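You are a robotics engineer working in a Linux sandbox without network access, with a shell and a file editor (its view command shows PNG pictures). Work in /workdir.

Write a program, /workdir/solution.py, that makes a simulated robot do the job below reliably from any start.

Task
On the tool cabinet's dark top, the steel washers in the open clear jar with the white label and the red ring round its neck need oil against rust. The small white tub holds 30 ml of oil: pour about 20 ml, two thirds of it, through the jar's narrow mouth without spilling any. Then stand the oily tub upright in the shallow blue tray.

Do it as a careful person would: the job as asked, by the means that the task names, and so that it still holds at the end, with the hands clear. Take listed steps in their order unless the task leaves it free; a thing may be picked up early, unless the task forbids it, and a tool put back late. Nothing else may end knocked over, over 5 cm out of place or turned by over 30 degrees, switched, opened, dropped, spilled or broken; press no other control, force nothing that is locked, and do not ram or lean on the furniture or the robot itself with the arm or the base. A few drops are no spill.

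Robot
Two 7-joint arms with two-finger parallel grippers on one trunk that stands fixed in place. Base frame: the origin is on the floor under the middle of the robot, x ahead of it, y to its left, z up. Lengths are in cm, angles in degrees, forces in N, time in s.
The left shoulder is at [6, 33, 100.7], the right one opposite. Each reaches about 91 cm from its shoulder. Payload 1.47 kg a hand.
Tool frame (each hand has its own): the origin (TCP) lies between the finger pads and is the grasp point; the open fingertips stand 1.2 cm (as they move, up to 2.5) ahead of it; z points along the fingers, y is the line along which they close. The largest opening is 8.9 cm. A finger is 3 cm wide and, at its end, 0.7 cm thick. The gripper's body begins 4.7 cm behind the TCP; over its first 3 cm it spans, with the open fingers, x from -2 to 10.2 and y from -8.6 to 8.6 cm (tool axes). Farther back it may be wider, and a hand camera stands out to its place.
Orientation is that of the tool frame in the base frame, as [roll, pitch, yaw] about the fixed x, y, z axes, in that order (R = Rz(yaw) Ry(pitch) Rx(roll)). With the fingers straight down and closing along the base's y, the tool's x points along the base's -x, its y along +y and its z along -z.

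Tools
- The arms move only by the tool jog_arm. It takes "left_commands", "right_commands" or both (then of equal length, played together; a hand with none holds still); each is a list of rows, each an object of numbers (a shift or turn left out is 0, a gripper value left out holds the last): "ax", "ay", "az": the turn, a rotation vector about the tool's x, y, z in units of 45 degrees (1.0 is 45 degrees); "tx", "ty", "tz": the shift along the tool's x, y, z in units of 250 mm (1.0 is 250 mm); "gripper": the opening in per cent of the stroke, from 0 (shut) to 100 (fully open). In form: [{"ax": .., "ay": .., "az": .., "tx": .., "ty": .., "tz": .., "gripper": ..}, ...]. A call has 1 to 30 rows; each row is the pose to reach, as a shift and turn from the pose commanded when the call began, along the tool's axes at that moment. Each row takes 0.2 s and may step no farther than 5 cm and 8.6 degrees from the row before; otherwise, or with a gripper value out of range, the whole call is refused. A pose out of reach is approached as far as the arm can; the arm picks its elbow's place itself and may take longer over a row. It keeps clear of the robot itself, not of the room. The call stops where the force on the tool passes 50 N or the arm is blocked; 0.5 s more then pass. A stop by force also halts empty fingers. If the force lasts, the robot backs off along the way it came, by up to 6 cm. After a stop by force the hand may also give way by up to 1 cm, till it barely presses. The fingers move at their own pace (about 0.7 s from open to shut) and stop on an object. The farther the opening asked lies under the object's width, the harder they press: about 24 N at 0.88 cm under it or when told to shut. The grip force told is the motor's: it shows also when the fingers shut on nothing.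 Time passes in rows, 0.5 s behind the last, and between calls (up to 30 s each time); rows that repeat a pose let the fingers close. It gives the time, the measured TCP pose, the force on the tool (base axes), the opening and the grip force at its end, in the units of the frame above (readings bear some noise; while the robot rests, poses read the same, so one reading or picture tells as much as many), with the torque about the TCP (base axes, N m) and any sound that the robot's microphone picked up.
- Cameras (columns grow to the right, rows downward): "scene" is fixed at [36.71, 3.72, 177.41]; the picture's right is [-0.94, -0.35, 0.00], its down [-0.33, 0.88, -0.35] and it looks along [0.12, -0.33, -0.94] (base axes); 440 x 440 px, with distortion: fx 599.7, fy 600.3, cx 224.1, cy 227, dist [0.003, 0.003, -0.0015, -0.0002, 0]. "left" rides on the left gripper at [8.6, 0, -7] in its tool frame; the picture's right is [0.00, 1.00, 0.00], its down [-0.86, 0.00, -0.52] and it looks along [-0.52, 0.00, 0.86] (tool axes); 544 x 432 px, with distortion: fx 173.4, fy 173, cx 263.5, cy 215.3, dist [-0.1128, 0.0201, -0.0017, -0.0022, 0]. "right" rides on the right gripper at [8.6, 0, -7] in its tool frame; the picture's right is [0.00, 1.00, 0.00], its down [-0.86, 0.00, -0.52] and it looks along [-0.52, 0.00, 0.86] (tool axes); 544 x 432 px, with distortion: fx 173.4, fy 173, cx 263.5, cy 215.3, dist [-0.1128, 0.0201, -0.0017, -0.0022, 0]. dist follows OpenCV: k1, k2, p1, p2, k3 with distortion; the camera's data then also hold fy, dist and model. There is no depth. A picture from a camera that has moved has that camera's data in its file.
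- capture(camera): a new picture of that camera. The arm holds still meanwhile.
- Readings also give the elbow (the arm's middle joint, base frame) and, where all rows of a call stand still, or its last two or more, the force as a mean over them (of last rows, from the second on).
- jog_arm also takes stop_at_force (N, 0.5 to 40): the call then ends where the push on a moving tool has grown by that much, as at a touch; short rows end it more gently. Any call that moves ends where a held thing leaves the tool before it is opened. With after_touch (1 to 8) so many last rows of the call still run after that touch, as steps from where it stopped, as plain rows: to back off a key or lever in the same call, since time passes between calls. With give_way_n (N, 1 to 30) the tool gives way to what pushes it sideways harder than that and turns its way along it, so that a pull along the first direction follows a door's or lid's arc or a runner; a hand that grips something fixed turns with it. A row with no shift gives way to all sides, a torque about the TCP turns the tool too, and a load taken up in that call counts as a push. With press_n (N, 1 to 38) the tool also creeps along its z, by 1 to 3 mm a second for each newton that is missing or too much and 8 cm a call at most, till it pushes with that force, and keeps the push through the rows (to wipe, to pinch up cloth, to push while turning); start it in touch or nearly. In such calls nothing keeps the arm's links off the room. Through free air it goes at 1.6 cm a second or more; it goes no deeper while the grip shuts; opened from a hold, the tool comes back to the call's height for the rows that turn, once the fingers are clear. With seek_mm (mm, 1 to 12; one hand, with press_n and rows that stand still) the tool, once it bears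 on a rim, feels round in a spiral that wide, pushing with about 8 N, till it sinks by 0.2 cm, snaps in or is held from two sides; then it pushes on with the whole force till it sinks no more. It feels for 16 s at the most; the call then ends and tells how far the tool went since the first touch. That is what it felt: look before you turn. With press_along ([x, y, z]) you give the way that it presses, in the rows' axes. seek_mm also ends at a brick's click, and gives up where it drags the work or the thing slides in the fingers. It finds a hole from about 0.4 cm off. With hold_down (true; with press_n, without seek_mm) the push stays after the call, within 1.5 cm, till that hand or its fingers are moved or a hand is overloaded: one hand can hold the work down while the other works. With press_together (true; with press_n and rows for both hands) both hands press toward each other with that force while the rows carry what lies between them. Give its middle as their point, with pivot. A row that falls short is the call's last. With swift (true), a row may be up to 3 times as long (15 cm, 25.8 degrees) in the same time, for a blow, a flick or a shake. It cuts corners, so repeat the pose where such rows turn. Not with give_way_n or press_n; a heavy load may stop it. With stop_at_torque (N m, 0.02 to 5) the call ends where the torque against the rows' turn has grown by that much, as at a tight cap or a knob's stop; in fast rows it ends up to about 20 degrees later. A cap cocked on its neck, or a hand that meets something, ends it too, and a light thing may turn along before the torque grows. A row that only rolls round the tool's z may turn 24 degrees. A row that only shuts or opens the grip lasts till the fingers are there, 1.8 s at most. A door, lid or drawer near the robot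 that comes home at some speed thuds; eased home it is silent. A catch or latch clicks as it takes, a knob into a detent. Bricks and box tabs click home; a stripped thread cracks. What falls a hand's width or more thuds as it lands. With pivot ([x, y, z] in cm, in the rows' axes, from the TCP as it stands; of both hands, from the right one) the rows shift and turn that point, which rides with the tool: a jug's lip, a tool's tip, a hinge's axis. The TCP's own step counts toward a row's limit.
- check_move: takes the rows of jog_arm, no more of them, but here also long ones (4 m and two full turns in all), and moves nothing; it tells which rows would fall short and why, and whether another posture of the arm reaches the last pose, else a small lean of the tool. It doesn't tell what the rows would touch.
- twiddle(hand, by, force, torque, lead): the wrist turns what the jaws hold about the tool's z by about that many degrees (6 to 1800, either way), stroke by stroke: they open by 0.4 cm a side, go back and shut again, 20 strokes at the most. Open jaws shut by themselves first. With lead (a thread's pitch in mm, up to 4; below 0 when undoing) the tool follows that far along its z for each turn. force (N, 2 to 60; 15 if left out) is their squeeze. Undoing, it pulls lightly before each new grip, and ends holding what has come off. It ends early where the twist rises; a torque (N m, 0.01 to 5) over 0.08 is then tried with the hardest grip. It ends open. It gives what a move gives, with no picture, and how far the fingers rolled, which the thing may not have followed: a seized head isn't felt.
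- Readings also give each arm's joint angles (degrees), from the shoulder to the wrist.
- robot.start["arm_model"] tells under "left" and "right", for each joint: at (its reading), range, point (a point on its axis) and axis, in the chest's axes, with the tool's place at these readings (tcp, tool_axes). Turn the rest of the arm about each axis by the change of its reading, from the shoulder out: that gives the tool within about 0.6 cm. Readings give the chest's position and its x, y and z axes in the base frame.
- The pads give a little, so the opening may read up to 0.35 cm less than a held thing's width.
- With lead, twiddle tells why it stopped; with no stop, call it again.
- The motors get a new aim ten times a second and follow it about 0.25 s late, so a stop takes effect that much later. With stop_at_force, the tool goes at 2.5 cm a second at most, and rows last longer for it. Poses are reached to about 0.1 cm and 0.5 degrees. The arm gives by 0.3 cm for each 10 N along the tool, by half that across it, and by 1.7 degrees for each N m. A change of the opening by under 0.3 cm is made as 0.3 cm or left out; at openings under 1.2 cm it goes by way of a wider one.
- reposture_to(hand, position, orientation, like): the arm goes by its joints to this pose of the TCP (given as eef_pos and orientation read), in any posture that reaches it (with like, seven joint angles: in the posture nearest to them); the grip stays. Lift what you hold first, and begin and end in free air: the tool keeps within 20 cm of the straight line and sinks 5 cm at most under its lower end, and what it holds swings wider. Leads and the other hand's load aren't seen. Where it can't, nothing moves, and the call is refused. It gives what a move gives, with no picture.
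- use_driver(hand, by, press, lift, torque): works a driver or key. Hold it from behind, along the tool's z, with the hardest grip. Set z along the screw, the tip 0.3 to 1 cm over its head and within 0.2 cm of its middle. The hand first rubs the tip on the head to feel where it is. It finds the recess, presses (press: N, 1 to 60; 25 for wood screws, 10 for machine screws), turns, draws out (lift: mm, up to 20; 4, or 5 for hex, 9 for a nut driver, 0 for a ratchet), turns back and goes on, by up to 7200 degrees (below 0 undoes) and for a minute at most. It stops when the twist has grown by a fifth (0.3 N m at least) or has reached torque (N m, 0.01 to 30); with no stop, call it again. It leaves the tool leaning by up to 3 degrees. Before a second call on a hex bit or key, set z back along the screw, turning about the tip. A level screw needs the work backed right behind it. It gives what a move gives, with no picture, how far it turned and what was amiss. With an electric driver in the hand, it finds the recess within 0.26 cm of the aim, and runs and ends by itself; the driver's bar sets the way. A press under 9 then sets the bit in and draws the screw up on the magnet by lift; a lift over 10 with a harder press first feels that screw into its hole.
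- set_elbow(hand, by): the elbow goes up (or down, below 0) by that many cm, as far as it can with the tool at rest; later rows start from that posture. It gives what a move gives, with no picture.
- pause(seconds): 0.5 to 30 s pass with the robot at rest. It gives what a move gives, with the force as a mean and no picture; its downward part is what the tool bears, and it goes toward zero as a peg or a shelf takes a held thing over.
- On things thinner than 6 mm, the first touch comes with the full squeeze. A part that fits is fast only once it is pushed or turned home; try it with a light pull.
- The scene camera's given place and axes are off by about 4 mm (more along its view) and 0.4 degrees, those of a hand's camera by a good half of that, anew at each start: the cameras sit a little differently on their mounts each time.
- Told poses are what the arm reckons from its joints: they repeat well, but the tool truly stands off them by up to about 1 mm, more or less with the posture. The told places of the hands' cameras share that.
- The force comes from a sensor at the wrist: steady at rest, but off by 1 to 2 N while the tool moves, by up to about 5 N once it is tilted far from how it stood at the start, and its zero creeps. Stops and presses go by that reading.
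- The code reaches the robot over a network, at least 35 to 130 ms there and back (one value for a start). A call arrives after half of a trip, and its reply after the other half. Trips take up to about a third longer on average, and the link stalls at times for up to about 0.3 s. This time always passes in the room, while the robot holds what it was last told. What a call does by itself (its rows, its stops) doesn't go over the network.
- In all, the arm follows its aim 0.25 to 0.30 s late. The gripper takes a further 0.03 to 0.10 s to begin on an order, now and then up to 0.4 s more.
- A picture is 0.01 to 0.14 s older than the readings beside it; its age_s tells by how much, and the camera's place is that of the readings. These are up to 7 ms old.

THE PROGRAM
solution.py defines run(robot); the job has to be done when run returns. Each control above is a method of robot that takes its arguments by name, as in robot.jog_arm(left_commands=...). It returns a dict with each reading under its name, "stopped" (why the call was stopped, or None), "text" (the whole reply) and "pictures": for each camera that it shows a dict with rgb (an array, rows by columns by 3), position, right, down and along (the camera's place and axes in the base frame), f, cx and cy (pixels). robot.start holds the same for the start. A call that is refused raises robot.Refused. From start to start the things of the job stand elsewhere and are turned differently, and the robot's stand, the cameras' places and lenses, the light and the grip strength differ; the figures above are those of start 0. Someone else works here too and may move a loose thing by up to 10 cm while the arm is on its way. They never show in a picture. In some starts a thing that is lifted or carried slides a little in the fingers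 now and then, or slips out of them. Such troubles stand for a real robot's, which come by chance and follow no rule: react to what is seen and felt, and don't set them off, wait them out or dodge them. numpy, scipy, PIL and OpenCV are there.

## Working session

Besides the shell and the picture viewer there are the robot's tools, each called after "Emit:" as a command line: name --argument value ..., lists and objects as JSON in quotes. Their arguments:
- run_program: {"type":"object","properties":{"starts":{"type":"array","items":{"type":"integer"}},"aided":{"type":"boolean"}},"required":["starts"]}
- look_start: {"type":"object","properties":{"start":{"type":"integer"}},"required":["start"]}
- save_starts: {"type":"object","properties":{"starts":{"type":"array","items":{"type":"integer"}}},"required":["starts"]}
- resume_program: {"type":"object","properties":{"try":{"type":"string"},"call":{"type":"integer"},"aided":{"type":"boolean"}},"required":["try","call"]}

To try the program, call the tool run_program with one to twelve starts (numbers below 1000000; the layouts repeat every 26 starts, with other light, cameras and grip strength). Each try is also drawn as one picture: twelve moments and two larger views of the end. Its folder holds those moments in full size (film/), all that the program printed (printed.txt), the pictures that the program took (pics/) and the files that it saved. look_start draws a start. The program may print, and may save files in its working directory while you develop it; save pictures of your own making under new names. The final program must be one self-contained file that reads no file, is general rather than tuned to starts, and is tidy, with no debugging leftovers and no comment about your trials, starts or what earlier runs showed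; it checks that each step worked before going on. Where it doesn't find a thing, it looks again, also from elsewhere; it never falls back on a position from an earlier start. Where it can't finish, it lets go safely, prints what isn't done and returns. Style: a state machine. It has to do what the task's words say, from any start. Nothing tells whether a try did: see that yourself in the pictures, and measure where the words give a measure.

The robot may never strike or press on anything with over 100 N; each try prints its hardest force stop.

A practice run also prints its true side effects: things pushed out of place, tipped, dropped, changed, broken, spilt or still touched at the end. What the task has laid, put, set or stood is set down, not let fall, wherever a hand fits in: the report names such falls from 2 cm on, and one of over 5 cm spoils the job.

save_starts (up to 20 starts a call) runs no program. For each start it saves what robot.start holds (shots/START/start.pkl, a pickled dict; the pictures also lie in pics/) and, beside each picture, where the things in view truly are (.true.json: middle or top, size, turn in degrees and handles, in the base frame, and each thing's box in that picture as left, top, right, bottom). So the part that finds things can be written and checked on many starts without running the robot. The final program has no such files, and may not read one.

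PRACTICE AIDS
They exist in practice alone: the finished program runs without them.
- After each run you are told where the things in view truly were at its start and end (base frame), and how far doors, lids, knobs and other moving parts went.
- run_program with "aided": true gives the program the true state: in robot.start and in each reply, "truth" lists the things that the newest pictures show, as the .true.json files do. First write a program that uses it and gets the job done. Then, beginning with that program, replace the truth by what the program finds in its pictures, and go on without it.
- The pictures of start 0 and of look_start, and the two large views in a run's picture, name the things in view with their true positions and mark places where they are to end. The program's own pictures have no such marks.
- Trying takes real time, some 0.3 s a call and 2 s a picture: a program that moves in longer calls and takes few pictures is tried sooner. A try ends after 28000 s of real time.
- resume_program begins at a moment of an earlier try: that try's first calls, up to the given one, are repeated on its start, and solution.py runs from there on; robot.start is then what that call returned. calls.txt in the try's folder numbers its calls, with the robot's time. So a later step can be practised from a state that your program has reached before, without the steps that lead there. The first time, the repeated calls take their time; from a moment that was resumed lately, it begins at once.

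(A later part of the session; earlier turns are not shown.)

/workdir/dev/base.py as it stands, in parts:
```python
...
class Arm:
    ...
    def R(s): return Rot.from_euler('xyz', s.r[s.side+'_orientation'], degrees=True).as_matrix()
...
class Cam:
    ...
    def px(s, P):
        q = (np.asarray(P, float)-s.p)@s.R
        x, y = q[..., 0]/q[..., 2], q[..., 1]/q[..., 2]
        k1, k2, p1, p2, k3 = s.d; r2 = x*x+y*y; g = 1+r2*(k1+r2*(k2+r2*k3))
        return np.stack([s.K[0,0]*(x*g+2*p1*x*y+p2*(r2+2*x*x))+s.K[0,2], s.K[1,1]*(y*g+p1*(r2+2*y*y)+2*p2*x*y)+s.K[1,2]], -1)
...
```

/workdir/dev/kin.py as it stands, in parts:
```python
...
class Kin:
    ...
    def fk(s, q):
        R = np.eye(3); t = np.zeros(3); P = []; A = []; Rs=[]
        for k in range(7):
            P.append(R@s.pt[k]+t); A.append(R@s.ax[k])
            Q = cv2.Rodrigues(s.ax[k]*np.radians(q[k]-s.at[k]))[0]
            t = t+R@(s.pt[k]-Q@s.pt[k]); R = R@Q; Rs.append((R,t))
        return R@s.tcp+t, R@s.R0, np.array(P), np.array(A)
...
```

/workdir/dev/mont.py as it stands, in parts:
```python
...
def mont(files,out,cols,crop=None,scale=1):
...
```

Emit:
run_program --starts '[0,1,2,3,4,5,6,7,8,9,10,11]' --aided true

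```text
start 0: the program ran to its end; ended at 14 s after 11 calls; force stops 0; side effects: none; picture: runs/018_start0/film.png
truly, at the start (base frame, cm): tub middle [57.0, -33.5, 87.2], turned 166.0 degrees; washer jar middle [49.9, -22.6, 89.6], turned 68.0 degrees; parts tray middle [62.0, -11.3, 85.9], turned -82.0 degrees; spray bottle trigger middle [69.5, -30.5, 107.5], turned to -0.0 degrees (shut 0.0, open 20.0); washer middle [48.8, -22.8, 85.5], turned 68.0 degrees; washer middle [50.3, -21.5, 85.5], turned 68.0 degrees; washer middle [50.6, -23.5, 85.5], turned 68.0 degrees; jar lid middle [61.0, 2.0, 85.7], turned -90.0 degrees
truly, at the end (base frame, cm): tub middle [57.0, -33.5, 87.2], turned 166.0 degrees; washer jar middle [49.9, -22.6, 89.6], turned 68.0 degrees; parts tray middle [62.0, -11.3, 85.9], turned -82.0 degrees; washer middle [50.6, -23.5, 85.5], turned 68.0 degrees; washer middle [48.8, -22.8, 85.5], turned 68.0 degrees; washer middle [50.3, -21.5, 85.5], turned 68.0 degrees; spray bottle trigger middle [69.5, -30.5, 107.5], turned to -0.0 degrees (shut 0.0, open 20.0); spray bottle middle [70.7, -34.0, 98.5], turned -70.0 degrees; sponge middle [77.7, -22.0, 86.6]; top tool cabinet drawer middle [58.8, -10.0, 75.3], slid to 0.0 (shut 0.0, open 37.5); jar lid middle [61.0, 2.0, 85.7], turned -90.0 degrees; second tool cabinet drawer middle [58.8, -10.0, 64.4], slid to 0.0 (shut 0.0, open 37.5)
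truly, parts that move: spray bottle trigger turns from 0 (shut) to 20 (open) degrees: -0 at the start, -0 to -0 on the way, -0 at the end; top tool cabinet drawer slides from 0 (shut) to 375 (open) mm: 0 at the start, 0 to 0 on the way, 0 at the end; supply amps knob turns from -45 (shut) to 45 (open) degrees: -45 at the start, -45 to -45 on the way, -45 at the end; supply volts knob turns from -45 (shut) to 45 (open) degrees: -45 at the start, -45 to -45 on the way, -45 at the end; supply power switch turns from -14 (shut) to 14 (open) degrees: -14 at the start, -14 to -14 on the way, -14 at the end; second tool cabinet drawer slides from 0 (shut) to 375 (open) mm: 0 at the start, 0 to 0 on the way, 0 at the end
[-9.1, -24.5, 13.1, 155.7, 26.4, 3.6, -20.5] 13.5

start 1: the program ran to its end; ended at 13 s after 11 calls; force stops 0; side effects: none; picture: runs/018_start1/film.png
truly, at the start (base frame, cm): tub middle [62.9, -37.1, 87.2], turned 133.0 degrees; washer jar middle [55.8, -9.3, 89.6], turned -77.0 degrees; parts tray middle [69.1, -21.0, 85.9], turned -90.0 degrees; washer middle [54.7, -9.0, 85.5], turned -77.0 degrees; washer middle [56.6, -8.5, 85.5], turned -77.0 degrees; jar lid middle [66.0, -3.0, 85.7], turned -90.0 degrees
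truly, at the end (base frame, cm): tub middle [62.9, -37.1, 87.2], turned 133.0 degrees; washer jar middle [55.8, -9.3, 89.6], turned -77.0 degrees; parts tray middle [69.1, -21.0, 85.9], turned -90.0 degrees; spray bottle trigger middle [73.9, -35.5, 107.5], turned to -0.0 degrees (shut 0.0, open 20.0); spray bottle middle [75.1, -39.0, 98.5], turned -70.0 degrees; sponge middle [82.1, -27.0, 86.6]; washer middle [54.7, -9.0, 85.5], turned -77.0 degrees; washer middle [56.6, -8.5, 85.5], turned -77.0 degrees; top tool cabinet drawer middle [63.8, -15.0, 75.3], slid to 0.0 (shut 0.0, open 37.5); jar lid middle [66.0, -3.0, 85.7], turned -90.0 degrees; second tool cabinet drawer middle [63.8, -15.0, 64.4], slid to 0.0 (shut 0.0, open 37.5)
truly, parts that move: spray bottle trigger turns from 0 (shut) to 20 (open) degrees: -0 at the start, -0 to -0 on the way, -0 at the end; top tool cabinet drawer slides from 0 (shut) to 375 (open) mm: 0 at the start, 0 to 0 on the way, 0 at the end; supply amps knob turns from -45 (shut) to 45 (open) degrees: -45 at the start, -45 to -45 on the way, -45 at the end; supply volts knob turns from -45 (shut) to 45 (open) degrees: -45 at the start, -45 to -45 on the way, -45 at the end; second tool cabinet drawer slides from 0 (shut) to 375 (open) mm: 0 at the start, 0 to 0 on the way, 0 at the end
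[-8.6, -11.4, 7.7, 143.9, 31.3, 3.0, -31.0] 13.1

start 2: the program ran to its end; ended at 13 s after 11 calls; force stops 0; side effects: none; picture: runs/018_start2/film.png
truly, at the start (base frame, cm): tub middle [67.0, -36.1, 87.2], turned 8.0 degrees; washer jar middle [57.0, -2.3, 89.6], turned 83.0 degrees; parts tray middle [76.5, -15.1, 85.9], turned -23.0 degrees
truly, at the end (base frame, cm): tub middle [67.0, -36.1, 87.2], turned 8.0 degrees; washer jar middle [57.0, -2.3, 89.6], turned 83.0 degrees; parts tray middle [76.5, -15.1, 85.9], turned -23.0 degrees; spray bottle middle [85.3, -34.0, 98.5], turned -70.0 degrees; top tool cabinet drawer middle [63.8, -10.0, 75.3], slid to 0.0 (shut 0.0, open 37.5); sponge middle [92.4, -22.0, 86.6]; jar lid middle [66.0, 2.0, 85.7], turned -90.0 degrees; second tool cabinet drawer middle [63.8, -10.0, 64.4], slid to 0.0 (shut 0.0, open 37.5)
truly, parts that move: spray bottle trigger turns from 0 (shut) to 20 (open) degrees: -0 at the start, -0 to -0 on the way, -0 at the end; top tool cabinet drawer slides from 0 (shut) to 375 (open) mm: 0 at the start, 0 to 0 on the way, 0 at the end; supply amps knob turns from -45 (shut) to 45 (open) degrees: -45 at the start, -45 to -45 on the way, -45 at the end; supply volts knob turns from -45 (shut) to 45 (open) degrees: -45 at the start, -45 to -45 on the way, -45 at the end; second tool cabinet drawer slides from 0 (shut) to 375 (open) mm: 0 at the start, 0 to 0 on the way, 0 at the end
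[-15.8, -3.9, 15.4, 136.8, 24.3, 2.3, -24.0] 12.6

start 3: the program ran to its end; ended at 14 s after 11 calls; force stops 0; side effects: none; picture: runs/018_start3/film.png
truly, at the start (base frame, cm): tub middle [61.6, -25.4, 87.2], turned -6.0 degrees; washer jar middle [57.8, -13.2, 89.6], turned 172.0 degrees; parts tray middle [76.4, -16.6, 85.9], turned -178.0 degrees; washer middle [56.7, -13.0, 85.5], turned 172.0 degrees; washer middle [58.5, -12.3, 85.5], turned 172.0 degrees; washer middle [58.2, -14.3, 85.5], turned 172.0 degrees; jar lid middle [66.0, 2.0, 85.7], turned -90.0 degrees
truly, at the end (base frame, cm): tub middle [61.6, -25.4, 87.2], turned -6.0 degrees; washer jar middle [57.8, -13.2, 89.6], turned 172.0 degrees; parts tray middle [76.4, -16.6, 85.9], turned -178.0 degrees; washer middle [58.2, -14.3, 85.5], turned 172.0 degrees; washer middle [56.7, -13.0, 85.5], turned 172.0 degrees; washer middle [58.5, -12.3, 85.5], turned 172.0 degrees; spray bottle middle [82.0, -30.4, 98.5], turned -70.0 degrees; top tool cabinet drawer middle [63.8, -10.0, 75.3], slid to 0.0 (shut 0.0, open 37.5); jar lid middle [66.0, 2.0, 85.7], turned -90.0 degrees; sponge middle [89.0, -18.4, 86.6]; second tool cabinet drawer middle [63.8, -10.0, 64.4], slid to 0.0 (shut 0.0, open 37.5); supply amps knob middle [78.8, 8.9, 91.0], turned to -45.0 degrees (shut -45.0, open 45.0)
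truly, parts that move: top tool cabinet drawer slides from 0 (shut) to 375 (open) mm: 0 at the start, 0 to 0 on the way, 0 at the end; supply amps knob turns from -45 (shut) to 45 (open) degrees: -45 at the start, -45 to -45 on the way, -45 at the end; supply volts knob turns from -45 (shut) to 45 (open) degrees: -45 at the start, -45 to -45 on the way, -45 at the end; second tool cabinet drawer slides from 0 (shut) to 375 (open) mm: 0 at the start, 0 to 0 on the way, 0 at the end
[-30.0, -16.9, 41.1, 146.5, 10.2, 2.7, 4.3] 13.2

start 4: the program ran to its end; ended at 14 s after 11 calls; force stops 0; side effects: none; picture: runs/018_start4/film.png
truly, at the start (base frame, cm): tub middle [67.5, -35.5, 87.2], turned 93.0 degrees; washer jar middle [61.0, -7.5, 89.6], turned 101.0 degrees; parts tray middle [74.2, -14.5, 85.9], turned -5.0 degrees; washer middle [60.1, -8.3, 85.5], turned 101.0 degrees; washer middle [60.8, -6.4, 85.5], turned 101.0 degrees; washer middle [62.1, -7.9, 85.5], turned 101.0 degrees
truly, at the end (base frame, cm): tub middle [67.5, -35.5, 87.2], turned 93.0 degrees; washer jar middle [61.0, -7.5, 89.6], turned 101.0 degrees; parts tray middle [74.2, -14.5, 85.9], turned -5.0 degrees; spray bottle middle [80.8, -34.0, 98.5], turned -70.0 degrees; spray bottle trigger middle [79.6, -30.5, 107.5], turned to -0.0 degrees (shut 0.0, open 20.0); washer middle [60.1, -8.3, 85.5], turned 101.0 degrees; washer middle [62.1, -7.9, 85.5], turned 101.0 degrees; sponge middle [87.8, -22.0, 86.6]; washer middle [60.8, -6.4, 85.5], turned 101.0 degrees; top tool cabinet drawer middle [68.8, -10.0, 75.3], slid to 0.0 (shut 0.0, open 37.5); jar lid middle [71.0, 2.0, 85.7], turned -90.0 degrees; second tool cabinet drawer middle [68.8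, -10.0, 64.4], slid to 0.0 (shut 0.0, open 37.5)
truly, parts that move: spray bottle trigger turns from 0 (shut) to 20 (open) degrees: -0 at the start, -0 to -0 on the way, -0 at the end; top tool cabinet drawer slides from 0 (shut) to 375 (open) mm: 0 at the start, 0 to 0 on the way, 0 at the end; second tool cabinet drawer slides from 0 (shut) to 375 (open) mm: 0 at the start, 0 to 0 on the way, 0 at the end
[-17.9, -2.9, 17.9, 136.0, 20.3, 2.1, -19.7] 14.1

start 5: the program ran to its end; ended at 15 s after 11 calls; force stops 0; side effects: none; picture: runs/018_start5/film.png
truly, at the start (base frame, cm): tub middle [64.0, -36.0, 87.2], turned 18.0 degrees; washer jar middle [60.3, -20.4, 89.6], turned 16.0 degrees; parts tray middle [77.6, -25.3, 85.9], turned 1.0 degrees; washer middle [59.5, -19.6, 85.5], turned 16.0 degrees; washer middle [60.0, -21.5, 85.5], turned 16.0 degrees; jar lid middle [71.0, -3.0, 85.7], turned -90.0 degrees
truly, at the end (base frame, cm): tub middle [64.0, -36.0, 87.2], turned 18.0 degrees; washer jar middle [60.3, -20.4, 89.6], turned 16.0 degrees; parts tray middle [77.6, -25.3, 85.9], turned 1.0 degrees; washer middle [60.0, -21.5, 85.5], turned 16.0 degrees; washer middle [59.5, -19.6, 85.5], turned 16.0 degrees; spray bottle middle [83.1, -39.0, 98.5], turned -70.0 degrees; top tool cabinet drawer middle [68.8, -15.0, 75.3], slid to 0.0 (shut 0.0, open 37.5); sponge middle [90.1, -27.0, 86.6]; jar lid middle [71.0, -3.0, 85.7], turned -90.0 degrees; second tool cabinet drawer middle [68.8, -15.0, 64.4], slid to 0.0 (shut 0.0, open 37.5)
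truly, parts that move: spray bottle trigger turns from 0 (shut) to 20 (open) degrees: -0 at the start, -0 to -0 on the way, -0 at the end; top tool cabinet drawer slides from 0 (shut) to 375 (open) mm: 0 at the start, 0 to 0 on the way, 0 at the end; supply amps knob turns from -45 (shut) to 45 (open) degrees: -45 at the start, -45 to -45 on the way, -45 at the end; second tool cabinet drawer slides from 0 (shut) to 375 (open) mm: 0 at the start, 0 to 0 on the way, 0 at the end
[-10.1, -9.5, 10.2, 142.2, 27.3, 2.9, -26.3] 14.6

start 6: the program ran to its end; ended at 14 s after 11 calls; force stops 0; side effects: none; picture: runs/018_start6/film.png
truly, at the start (base frame, cm): tub middle [55.7, -43.0, 87.2], turned -141.0 degrees; washer jar middle [55.5, -17.9, 89.6], turned 143.0 degrees; parts tray middle [70.1, -18.5, 85.9], turned 52.0 degrees; washer middle [54.6, -17.2, 85.5], turned 143.0 degrees; washer middle [56.6, -17.5, 85.5], turned 143.0 degrees; washer middle [55.4, -19.0, 85.5], turned 143.0 degrees; spray bottle trigger middle [75.5, -35.5, 107.5], turned to -0.0 degrees (shut 0.0, open 20.0)
truly, at the end (base frame, cm): tub middle [55.7, -43.0, 87.2], turned -141.0 degrees; washer jar middle [55.5, -17.9, 89.6], turned 143.0 degrees; parts tray middle [70.1, -18.5, 85.9], turned 52.0 degrees; spray bottle middle [76.7, -39.0, 98.5], turned -70.0 degrees; washer middle [55.4, -19.0, 85.5], turned 143.0 degrees; washer middle [54.6, -17.2, 85.5], turned 143.0 degrees; washer middle [56.6, -17.5, 85.5], turned 143.0 degrees; sponge middle [83.8, -27.0, 86.6]; top tool cabinet drawer middle [63.8, -15.0, 75.3], slid to 0.0 (shut 0.0, open 37.5); jar lid middle [66.0, -3.0, 85.7], turned -90.0 degrees
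truly, parts that move: spray bottle trigger turns from 0 (shut) to 20 (open) degrees: -0 at the start, -0 to -0 on the way, -0 at the end; top tool cabinet drawer slides from 0 (shut) to 375 (open) mm: 0 at the start, 0 to 0 on the way, 0 at the end; supply amps knob turns from -45 (shut) to 45 (open) degrees: -45 at the start, -45 to -45 on the way, -45 at the end; supply volts knob turns from -45 (shut) to 45 (open) degrees: -45 at the start, -45 to -45 on the way, -45 at the end
[-2.3, -24.7, -7.8, 154.3, 34.6, 7.0, -43.5] 13.8

start 7: the program ran to its end; ended at 13 s after 11 calls; force stops 0; side effects: none; picture: runs/018_start7/film.png
truly, at the start (base frame, cm): tub middle [61.7, -22.9, 87.2], turned -108.0 degrees; washer jar middle [62.2, -12.2, 89.6], turned -160.0 degrees; parts tray middle [74.6, -22.1, 85.9], turned -103.0 degrees; washer middle [61.1, -12.6, 85.5], turned -160.0 degrees
truly, at the end (base frame, cm): tub middle [61.7, -22.9, 87.2], turned -108.0 degrees; washer jar middle [62.2, -12.2, 89.6], turned -160.0 degrees; parts tray middle [74.6, -22.1, 85.9], turned -103.0 degrees; washer middle [61.1, -12.6, 85.5], turned -160.0 degrees; washer middle [63.1, -12.9, 85.5], turned -160.0 degrees; washer middle [62.4, -11.1, 85.5], turned -160.0 degrees; jar lid middle [71.0, -3.0, 85.7], turned -90.0 degrees; top tool cabinet drawer middle [68.8, -15.0, 75.3], slid to 0.0 (shut 0.0, open 37.5); spray bottle middle [81.9, -39.0, 98.5], turned -70.0 degrees; sponge middle [88.9, -27.0, 86.6]; second tool cabinet drawer middle [68.8, -15.0, 64.4], slid to 0.0 (shut 0.0, open 37.5); supply amps knob middle [83.8, 3.9, 91.0], turned to -45.0 degrees (shut -45.0, open 45.0); supply volts knob middle [83.8, 10.1, 91.0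], turned to -45.0 degrees (shut -45.0, open 45.0)
truly, parts that move: top tool cabinet drawer slides from 0 (shut) to 375 (open) mm: 0 at the start, 0 to 0 on the way, 0 at the end; supply amps knob turns from -45 (shut) to 45 (open) degrees: -45 at the start, -45 to -45 on the way, -45 at the end; second tool cabinet drawer slides from 0 (shut) to 375 (open) mm: 0 at the start, 0 to 0 on the way, 0 at the end; supply volts knob turns from -45 (shut) to 45 (open) degrees: -45 at the start, -45 to -45 on the way, -45 at the end
[-34.4, -17.5, 48.1, 145.3, 8.3, 3.2, 9.7] 13.0

start 8: the program ran to its end; ended at 13 s after 11 calls; force stops 0; side effects: none; picture: runs/018_start8/film.png
truly, at the start (base frame, cm): tub middle [52.3, -29.3, 87.2], turned 16.0 degrees; washer jar middle [52.6, -3.4, 89.6], turned -90.0 degrees; parts tray middle [65.8, -16.9, 85.9], turned -98.0 degrees; washer middle [51.6, -2.8, 85.5], turned -90.0 degrees; washer middle [53.6, -2.8, 85.5], turned -90.0 degrees; washer middle [52.6, -4.6, 85.5], turned -90.0 degrees; jar lid middle [61.0, 2.0, 85.7], turned -90.0 degrees; supply amps knob middle [73.8, 8.9, 91.0], turned to -45.0 degrees (shut -45.0, open 45.0); spray bottle trigger middle [69.0, -30.5, 107.5], turned to -0.0 degrees (shut 0.0, open 20.0); supply volts knob middle [73.8, 15.1, 91.0], turned to -45.0 degrees (shut -45.0, open 45.0); supply power switch middle [74.7, 16.8, 87.5], turned to -14.0 degrees (shut -14.0, open 14.0); bench power supply middle [81.9, 12.0, 92.3], turned -90.0 degrees
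truly, at the end (base frame, cm): tub middle [52.3, -29.3, 87.2], turned 16.0 degrees; washer jar middle [52.6, -3.4, 89.6], turned -90.0 degrees; parts tray middle [65.8, -16.9, 85.9], turned -98.0 degrees; spray bottle trigger middle [69.0, -30.5, 107.5], turned to -0.0 degrees (shut 0.0, open 20.0); spray bottle middle [70.2, -34.0, 98.5], turned -70.0 degrees; washer middle [52.6, -4.6, 85.5], turned -90.0 degrees; washer middle [51.6, -2.8, 85.5], turned -90.0 degrees; washer middle [53.6, -2.8, 85.5], turned -90.0 degrees; top tool cabinet drawer middle [58.8, -10.0, 75.3], slid to 0.0 (shut 0.0, open 37.5); sponge middle [77.2, -22.0, 86.6]; jar lid middle [61.0, 2.0, 85.7], turned -90.0 degrees; second tool cabinet drawer middle [58.8, -10.0, 64.4], slid to 0.0 (shut 0.0, open 37.5)
truly, parts that move: supply amps knob turns from -45 (shut) to 45 (open) degrees: -45 at the start, -45 to -45 on the way, -45 at the end; spray bottle trigger turns from 0 (shut) to 20 (open) degrees: -0 at the start, -0 to -0 on the way, -0 at the end; supply volts knob turns from -45 (shut) to 45 (open) degrees: -45 at the start, -45 to -45 on the way, -45 at the end; supply power switch turns from -14 (shut) to 14 (open) degrees: -14 at the start, -14 to -14 on the way, -14 at the end; top tool cabinet drawer slides from 0 (shut) to 375 (open) mm: 0 at the start, 0 to 0 on the way, 0 at the end; second tool cabinet drawer slides from 0 (shut) to 375 (open) mm: 0 at the start, 0 to 0 on the way, 0 at the end
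[-9.6, -36.8, 21.7, 163.5, 26.8, 7.4, -11.7] 13.1

start 9: the program ran to its end; ended at 14 s after 11 calls; force stops 0; side effects: none; picture: runs/018_start9/film.png
truly, at the start (base frame, cm): tub middle [66.9, -37.8, 87.2], turned -24.0 degrees; washer jar middle [66.7, -27.8, 89.6], turned 108.0 degrees; parts tray middle [65.4, -12.8, 85.9], turned -112.0 degrees; jar lid middle [66.0, 2.0, 85.7], turned -90.0 degrees
truly, at the end (base frame, cm): tub middle [66.9, -37.8, 87.2], turned -24.0 degrees; washer jar middle [66.7, -27.8, 89.6], turned 108.0 degrees; parts tray middle [65.4, -12.8, 85.9], turned -112.0 degrees; washer middle [65.9, -28.7, 85.5], turned 108.0 degrees; washer middle [67.8, -28.1, 85.5], turned 108.0 degrees; washer middle [66.3, -26.7, 85.5], turned 108.0 degrees; spray bottle middle [82.0, -28.8, 98.5], turned -70.0 degrees; spray bottle trigger middle [80.8, -25.3, 107.5], turned to -0.0 degrees (shut 0.0, open 20.0); sponge middle [89.0, -16.7, 86.6]; top tool cabinet drawer middle [63.8, -10.0, 75.3], slid to 0.0 (shut 0.0, open 37.5); jar lid middle [66.0, 2.0, 85.7], turned -90.0 degrees
truly, parts that move: spray bottle trigger turns from 0 (shut) to 20 (open) degrees: -0 at the start, -0 to -0 on the way, -0 at the end; top tool cabinet drawer slides from 0 (shut) to 375 (open) mm: 0 at the start, 0 to 0 on the way, 0 at the end; supply amps knob turns from -45 (shut) to 45 (open) degrees: -45 at the start, -45 to -45 on the way, -45 at the end; supply volts knob turns from -45 (shut) to 45 (open) degrees: -45 at the start, -45 to -45 on the way, -45 at the end
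[-11.7, -3.6, 10.1, 135.8, 31.9, 3.0, -32.6] 14.0

start 10: the program ran to its end; ended at 12 s after 11 calls; force stops 0; side effects: none; picture: runs/018_start10/film.png
truly, at the start (base frame, cm): tub middle [50.1, -22.6, 87.2], turned 19.0 degrees; washer jar middle [63.1, -18.0, 89.6], turned -19.0 degrees; parts tray middle [75.7, -6.3, 85.9], turned 94.0 degrees
truly, at the end (base frame, cm): tub middle [50.1, -22.6, 87.2], turned 19.0 degrees; washer jar middle [63.1, -18.0, 89.6], turned -19.0 degrees; parts tray middle [75.7, -6.3, 85.9], turned 94.0 degrees; washer middle [62.2, -18.7, 85.5], turned -19.0 degrees; washer middle [62.9, -16.9, 85.5], turned -19.0 degrees; washer middle [64.2, -18.4, 85.5], turned -19.0 degrees; top tool cabinet drawer middle [58.8, -10.0, 75.3], slid to 0.0 (shut 0.0, open 37.5); jar lid middle [61.0, 2.0, 85.7], turned -90.0 degrees; spray bottle middle [81.0, -34.0, 98.5], turned -70.0 degrees; second tool cabinet drawer middle [58.8, -10.0, 64.4], slid to 0.0 (shut 0.0, open 37.5); supply amps knob middle [73.8, 8.9, 91.0], turned to -45.0 degrees (shut -45.0, open 45.0); sponge middle [87.6, -21.9, 86.6]
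truly, parts that move: spray bottle trigger turns from 0 (shut) to 20 (open) degrees: -0 at the start, -0 to -0 on the way, -0 at the end; top tool cabinet drawer slides from 0 (shut) to 375 (open) mm: 0 at the start, 0 to 0 on the way, 0 at the end; supply amps knob turns from -45 (shut) to 45 (open) degrees: -45 at the start, -45 to -45 on the way, -45 at the end; supply volts knob turns from -45 (shut) to 45 (open) degrees: -45 at the start, -45 to -45 on the way, -45 at the end; supply power switch turns from -14 (shut) to 14 (open) degrees: -14 at the start, -14 to -14 on the way, -14 at the end; second tool cabinet drawer slides from 0 (shut) to 375 (open) mm: 0 at the start, 0 to 0 on the way, 0 at the end
[-11.4, -43.4, 36.4, 163.6, 26.4, 12.3, 2.6] 12.2

start 11: the program ran to its end; ended at 13 s after 11 calls; force stops 0; side effects: none; picture: runs/018_start11/film.png
truly, at the start (base frame, cm): tub middle [61.1, -41.2, 87.2], turned 169.0 degrees; washer jar middle [52.5, -14.1, 89.6], turned -6.0 degrees; parts tray middle [69.6, -17.5, 85.9], turned 105.0 degrees
truly, at the end (base frame, cm): tub middle [61.1, -41.2, 87.2], turned 169.0 degrees; washer jar middle [52.5, -14.1, 89.6], turned -6.0 degrees; parts tray middle [69.6, -17.5, 85.9], turned 105.0 degrees; spray bottle trigger middle [79.9, -35.5, 107.5], turned to -0.0 degrees (shut 0.0, open 20.0); spray bottle middle [81.1, -39.0, 98.5], turned -70.0 degrees; washer middle [53.6, -14.2, 85.5], turned -6.0 degrees; washer middle [52.0, -13.1, 85.5], turned -6.0 degrees; sponge middle [86.3, -27.1, 86.6]; top tool cabinet drawer middle [58.8, -15.0, 75.3], slid to 0.0 (shut 0.0, open 37.5); jar lid middle [61.0, -3.0, 85.7], turned -90.0 degrees; second tool cabinet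 drawer middle [58.8, -15.0, 64.4], slid to 0.0 (shut 0.0, open 37.5)
truly, parts that move: spray bottle trigger turns from 0 (shut) to 20 (open) degrees: -0 at the start, -0 to -0 on the way, -0 at the end; top tool cabinet drawer slides from 0 (shut) to 375 (open) mm: 0 at the start, 0 to 0 on the way, 0 at the end; supply amps knob turns from -45 (shut) to 45 (open) degrees: -45 at the start, -45 to -45 on the way, -45 at the end; supply volts knob turns from -45 (shut) to 45 (open) degrees: -45 at the start, -45 to -45 on the way, -45 at the end; supply power switch turns from -14 (shut) to 14 (open) degrees: -14 at the start, -14 to -14 on the way, -14 at the end; second tool cabinet drawer slides from 0 (shut) to 375 (open) mm: 0 at the start, 0 to 0 on the way, 0 at the end
[-1.0, -13.8, -4.8, 145.0, 38.3, 5.4, -43.0] 12.6
```

```bash
ls /workdir/runs
```

```text
003_start19
004_start19
005_start19
006_start19
007_start19
008_start19
009_start19
010_start19
011_start19
012_start19
013_start19
014_start19
015_start19
016_start19
017_start16
018_start0
018_start1
018_start10
018_start11
018_start2
018_start3
018_start4
018_start5
018_start6
018_start7
018_start8
018_start9
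```

```bash
cd /workdir; cat > /tmp/v.py <<'E'
import sys; sys.path.insert(0,'/workdir/dev')
from base import *; from mont import mont
ims=[]
for s in (0,6,9):
    L=pickle.load(open(f'runs/018_start{s}/log.pkl','rb'))
    ims+=[r['pictures'][r['cam']]['rgb'] for r in L if (r['tag'],r['cam']) in (('A','right'),('C','right'),('hover','right'))]
mont(ims,'pics/a.png',3)
E
python /tmp/v.py
```

```text
(no output)
```

View /workdir/pics/a.png

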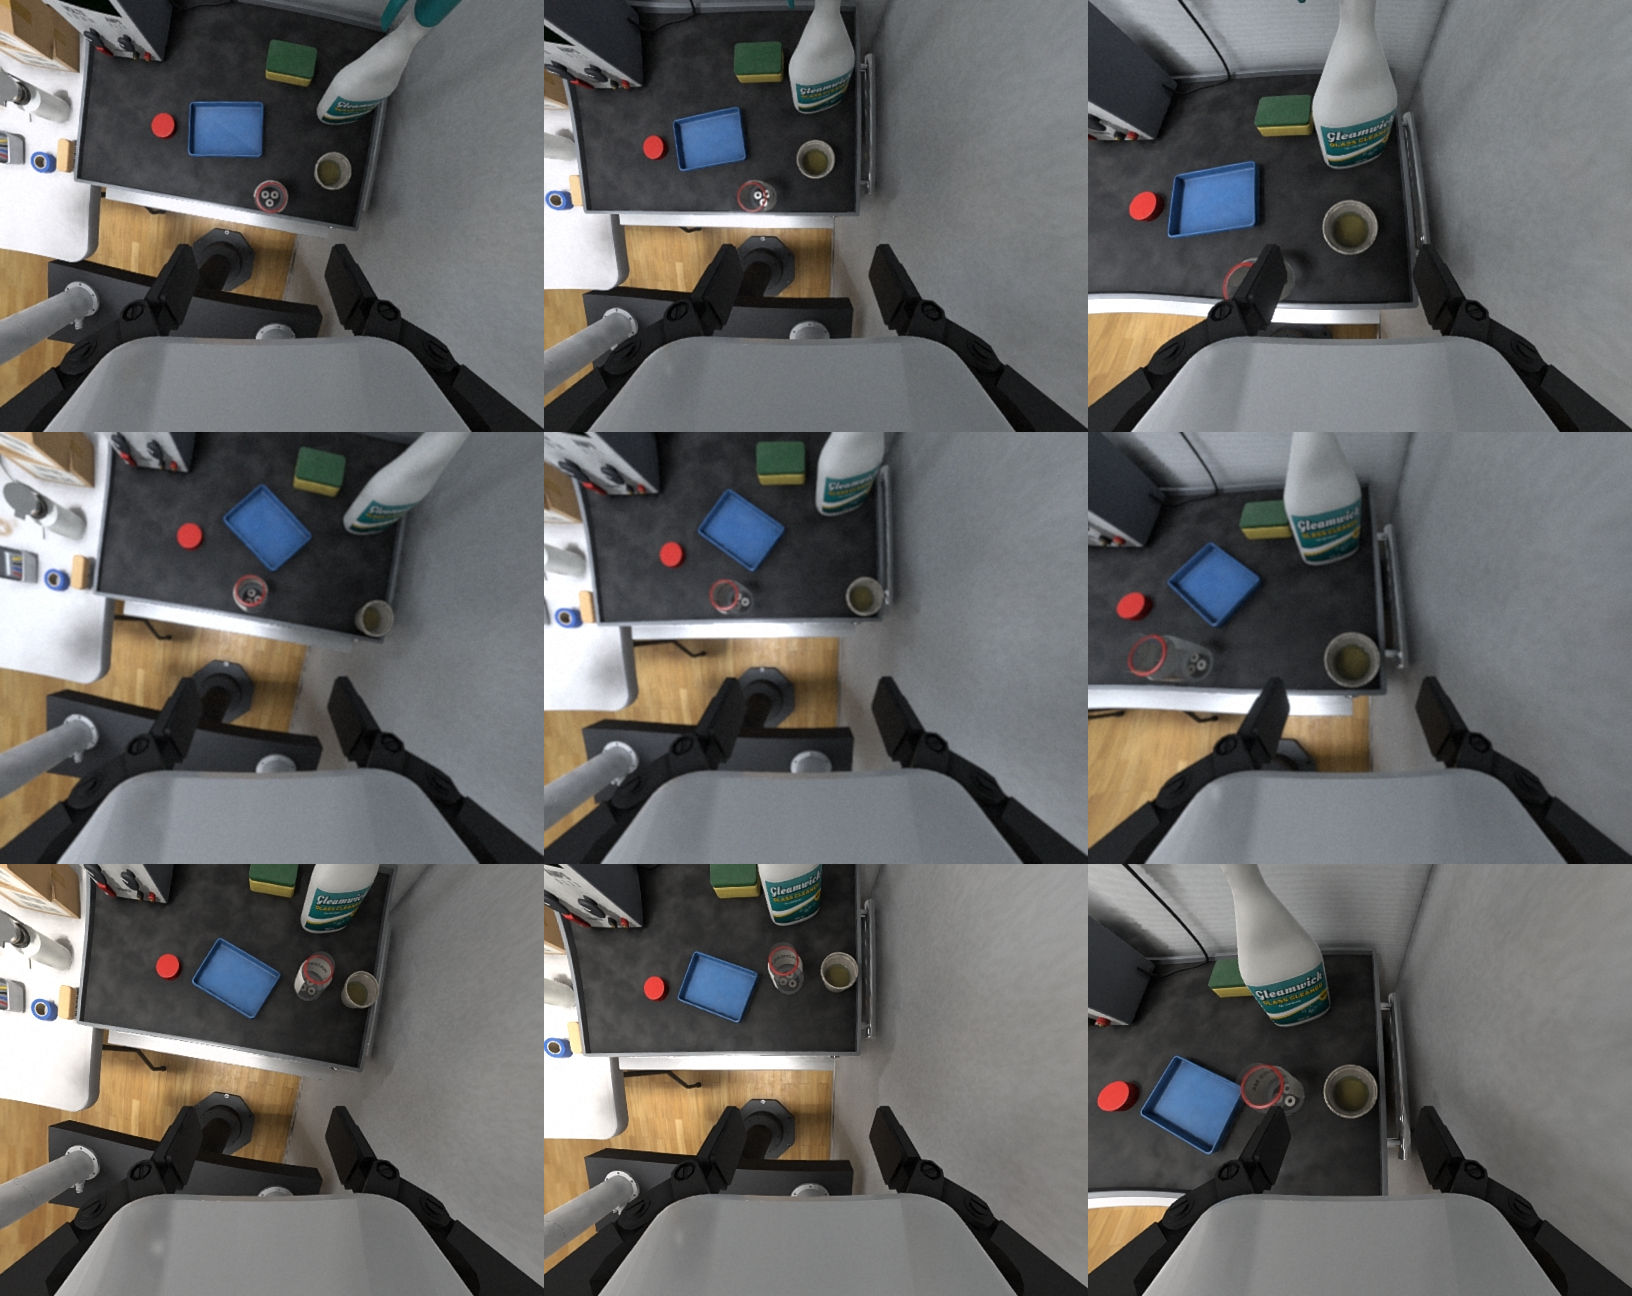

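```bash
cd /workdir; cat > /tmp/v.py <<'E'
import sys; sys.path.insert(0,'/workdir/dev')
from kin import *; from mont import mont
ims=[]
for s in (1,2,4,5,9,10):
    L=pickle.load(open(f'runs/018_start{s}/log.pkl','rb')); d=pickle.load(open(f'shots/{s}/start.pkl','rb')); K=Kin(d)
    r=[r for r in L if (r['tag'],r['cam'])==('hover','scene')][0]
    c=Cam(r['pictures']['scene']); q=np.array(r['ra']['right_joint angles']); p,R,P,A=K.fk(q)
    im=cv2.resize(c.rgb,None,fx=1.5,fy=1.5,interpolation=cv2.INTER_CUBIC)
    S=[(P[3]-8.5*A[3],5.3),(P[3],5.5),(P[5]-7*A[5],4.5),(P[5],4.5),(P[5]-17*A[4],4.5),(P[5]-25*A[4]-4*A[3],5),(P[5]-8*A[4]-5*A[5],4.5)]
    for t,rad in [((0,0,-26),4.3),((0,0,-20),4.3),((0,0,-14),4.3),((0,2,-9.5),3.7),((0,-2,-9.5),3.7),((8.6,0,-8.5),2.8),((0,7,-4.9),1.5),((0,-7,-4.9),1.5),((0,4.8,.5),.7),((0,-4.8,.5),.7)]: S.append((p+R@t,rad))
    for x,rad in S:
        u=c.px(x)*1.5; z=(x-c.p)@c.R[:,2]
        cv2.circle(im,(int(u[0]),int(u[1])),int(rad*c.K[0,0]/z*1.5),(255,0,255),1)
    ims.append(im)
mont(ims,'pics/a.png',3)
E
python /tmp/v.py
```

```text
(no output)
```

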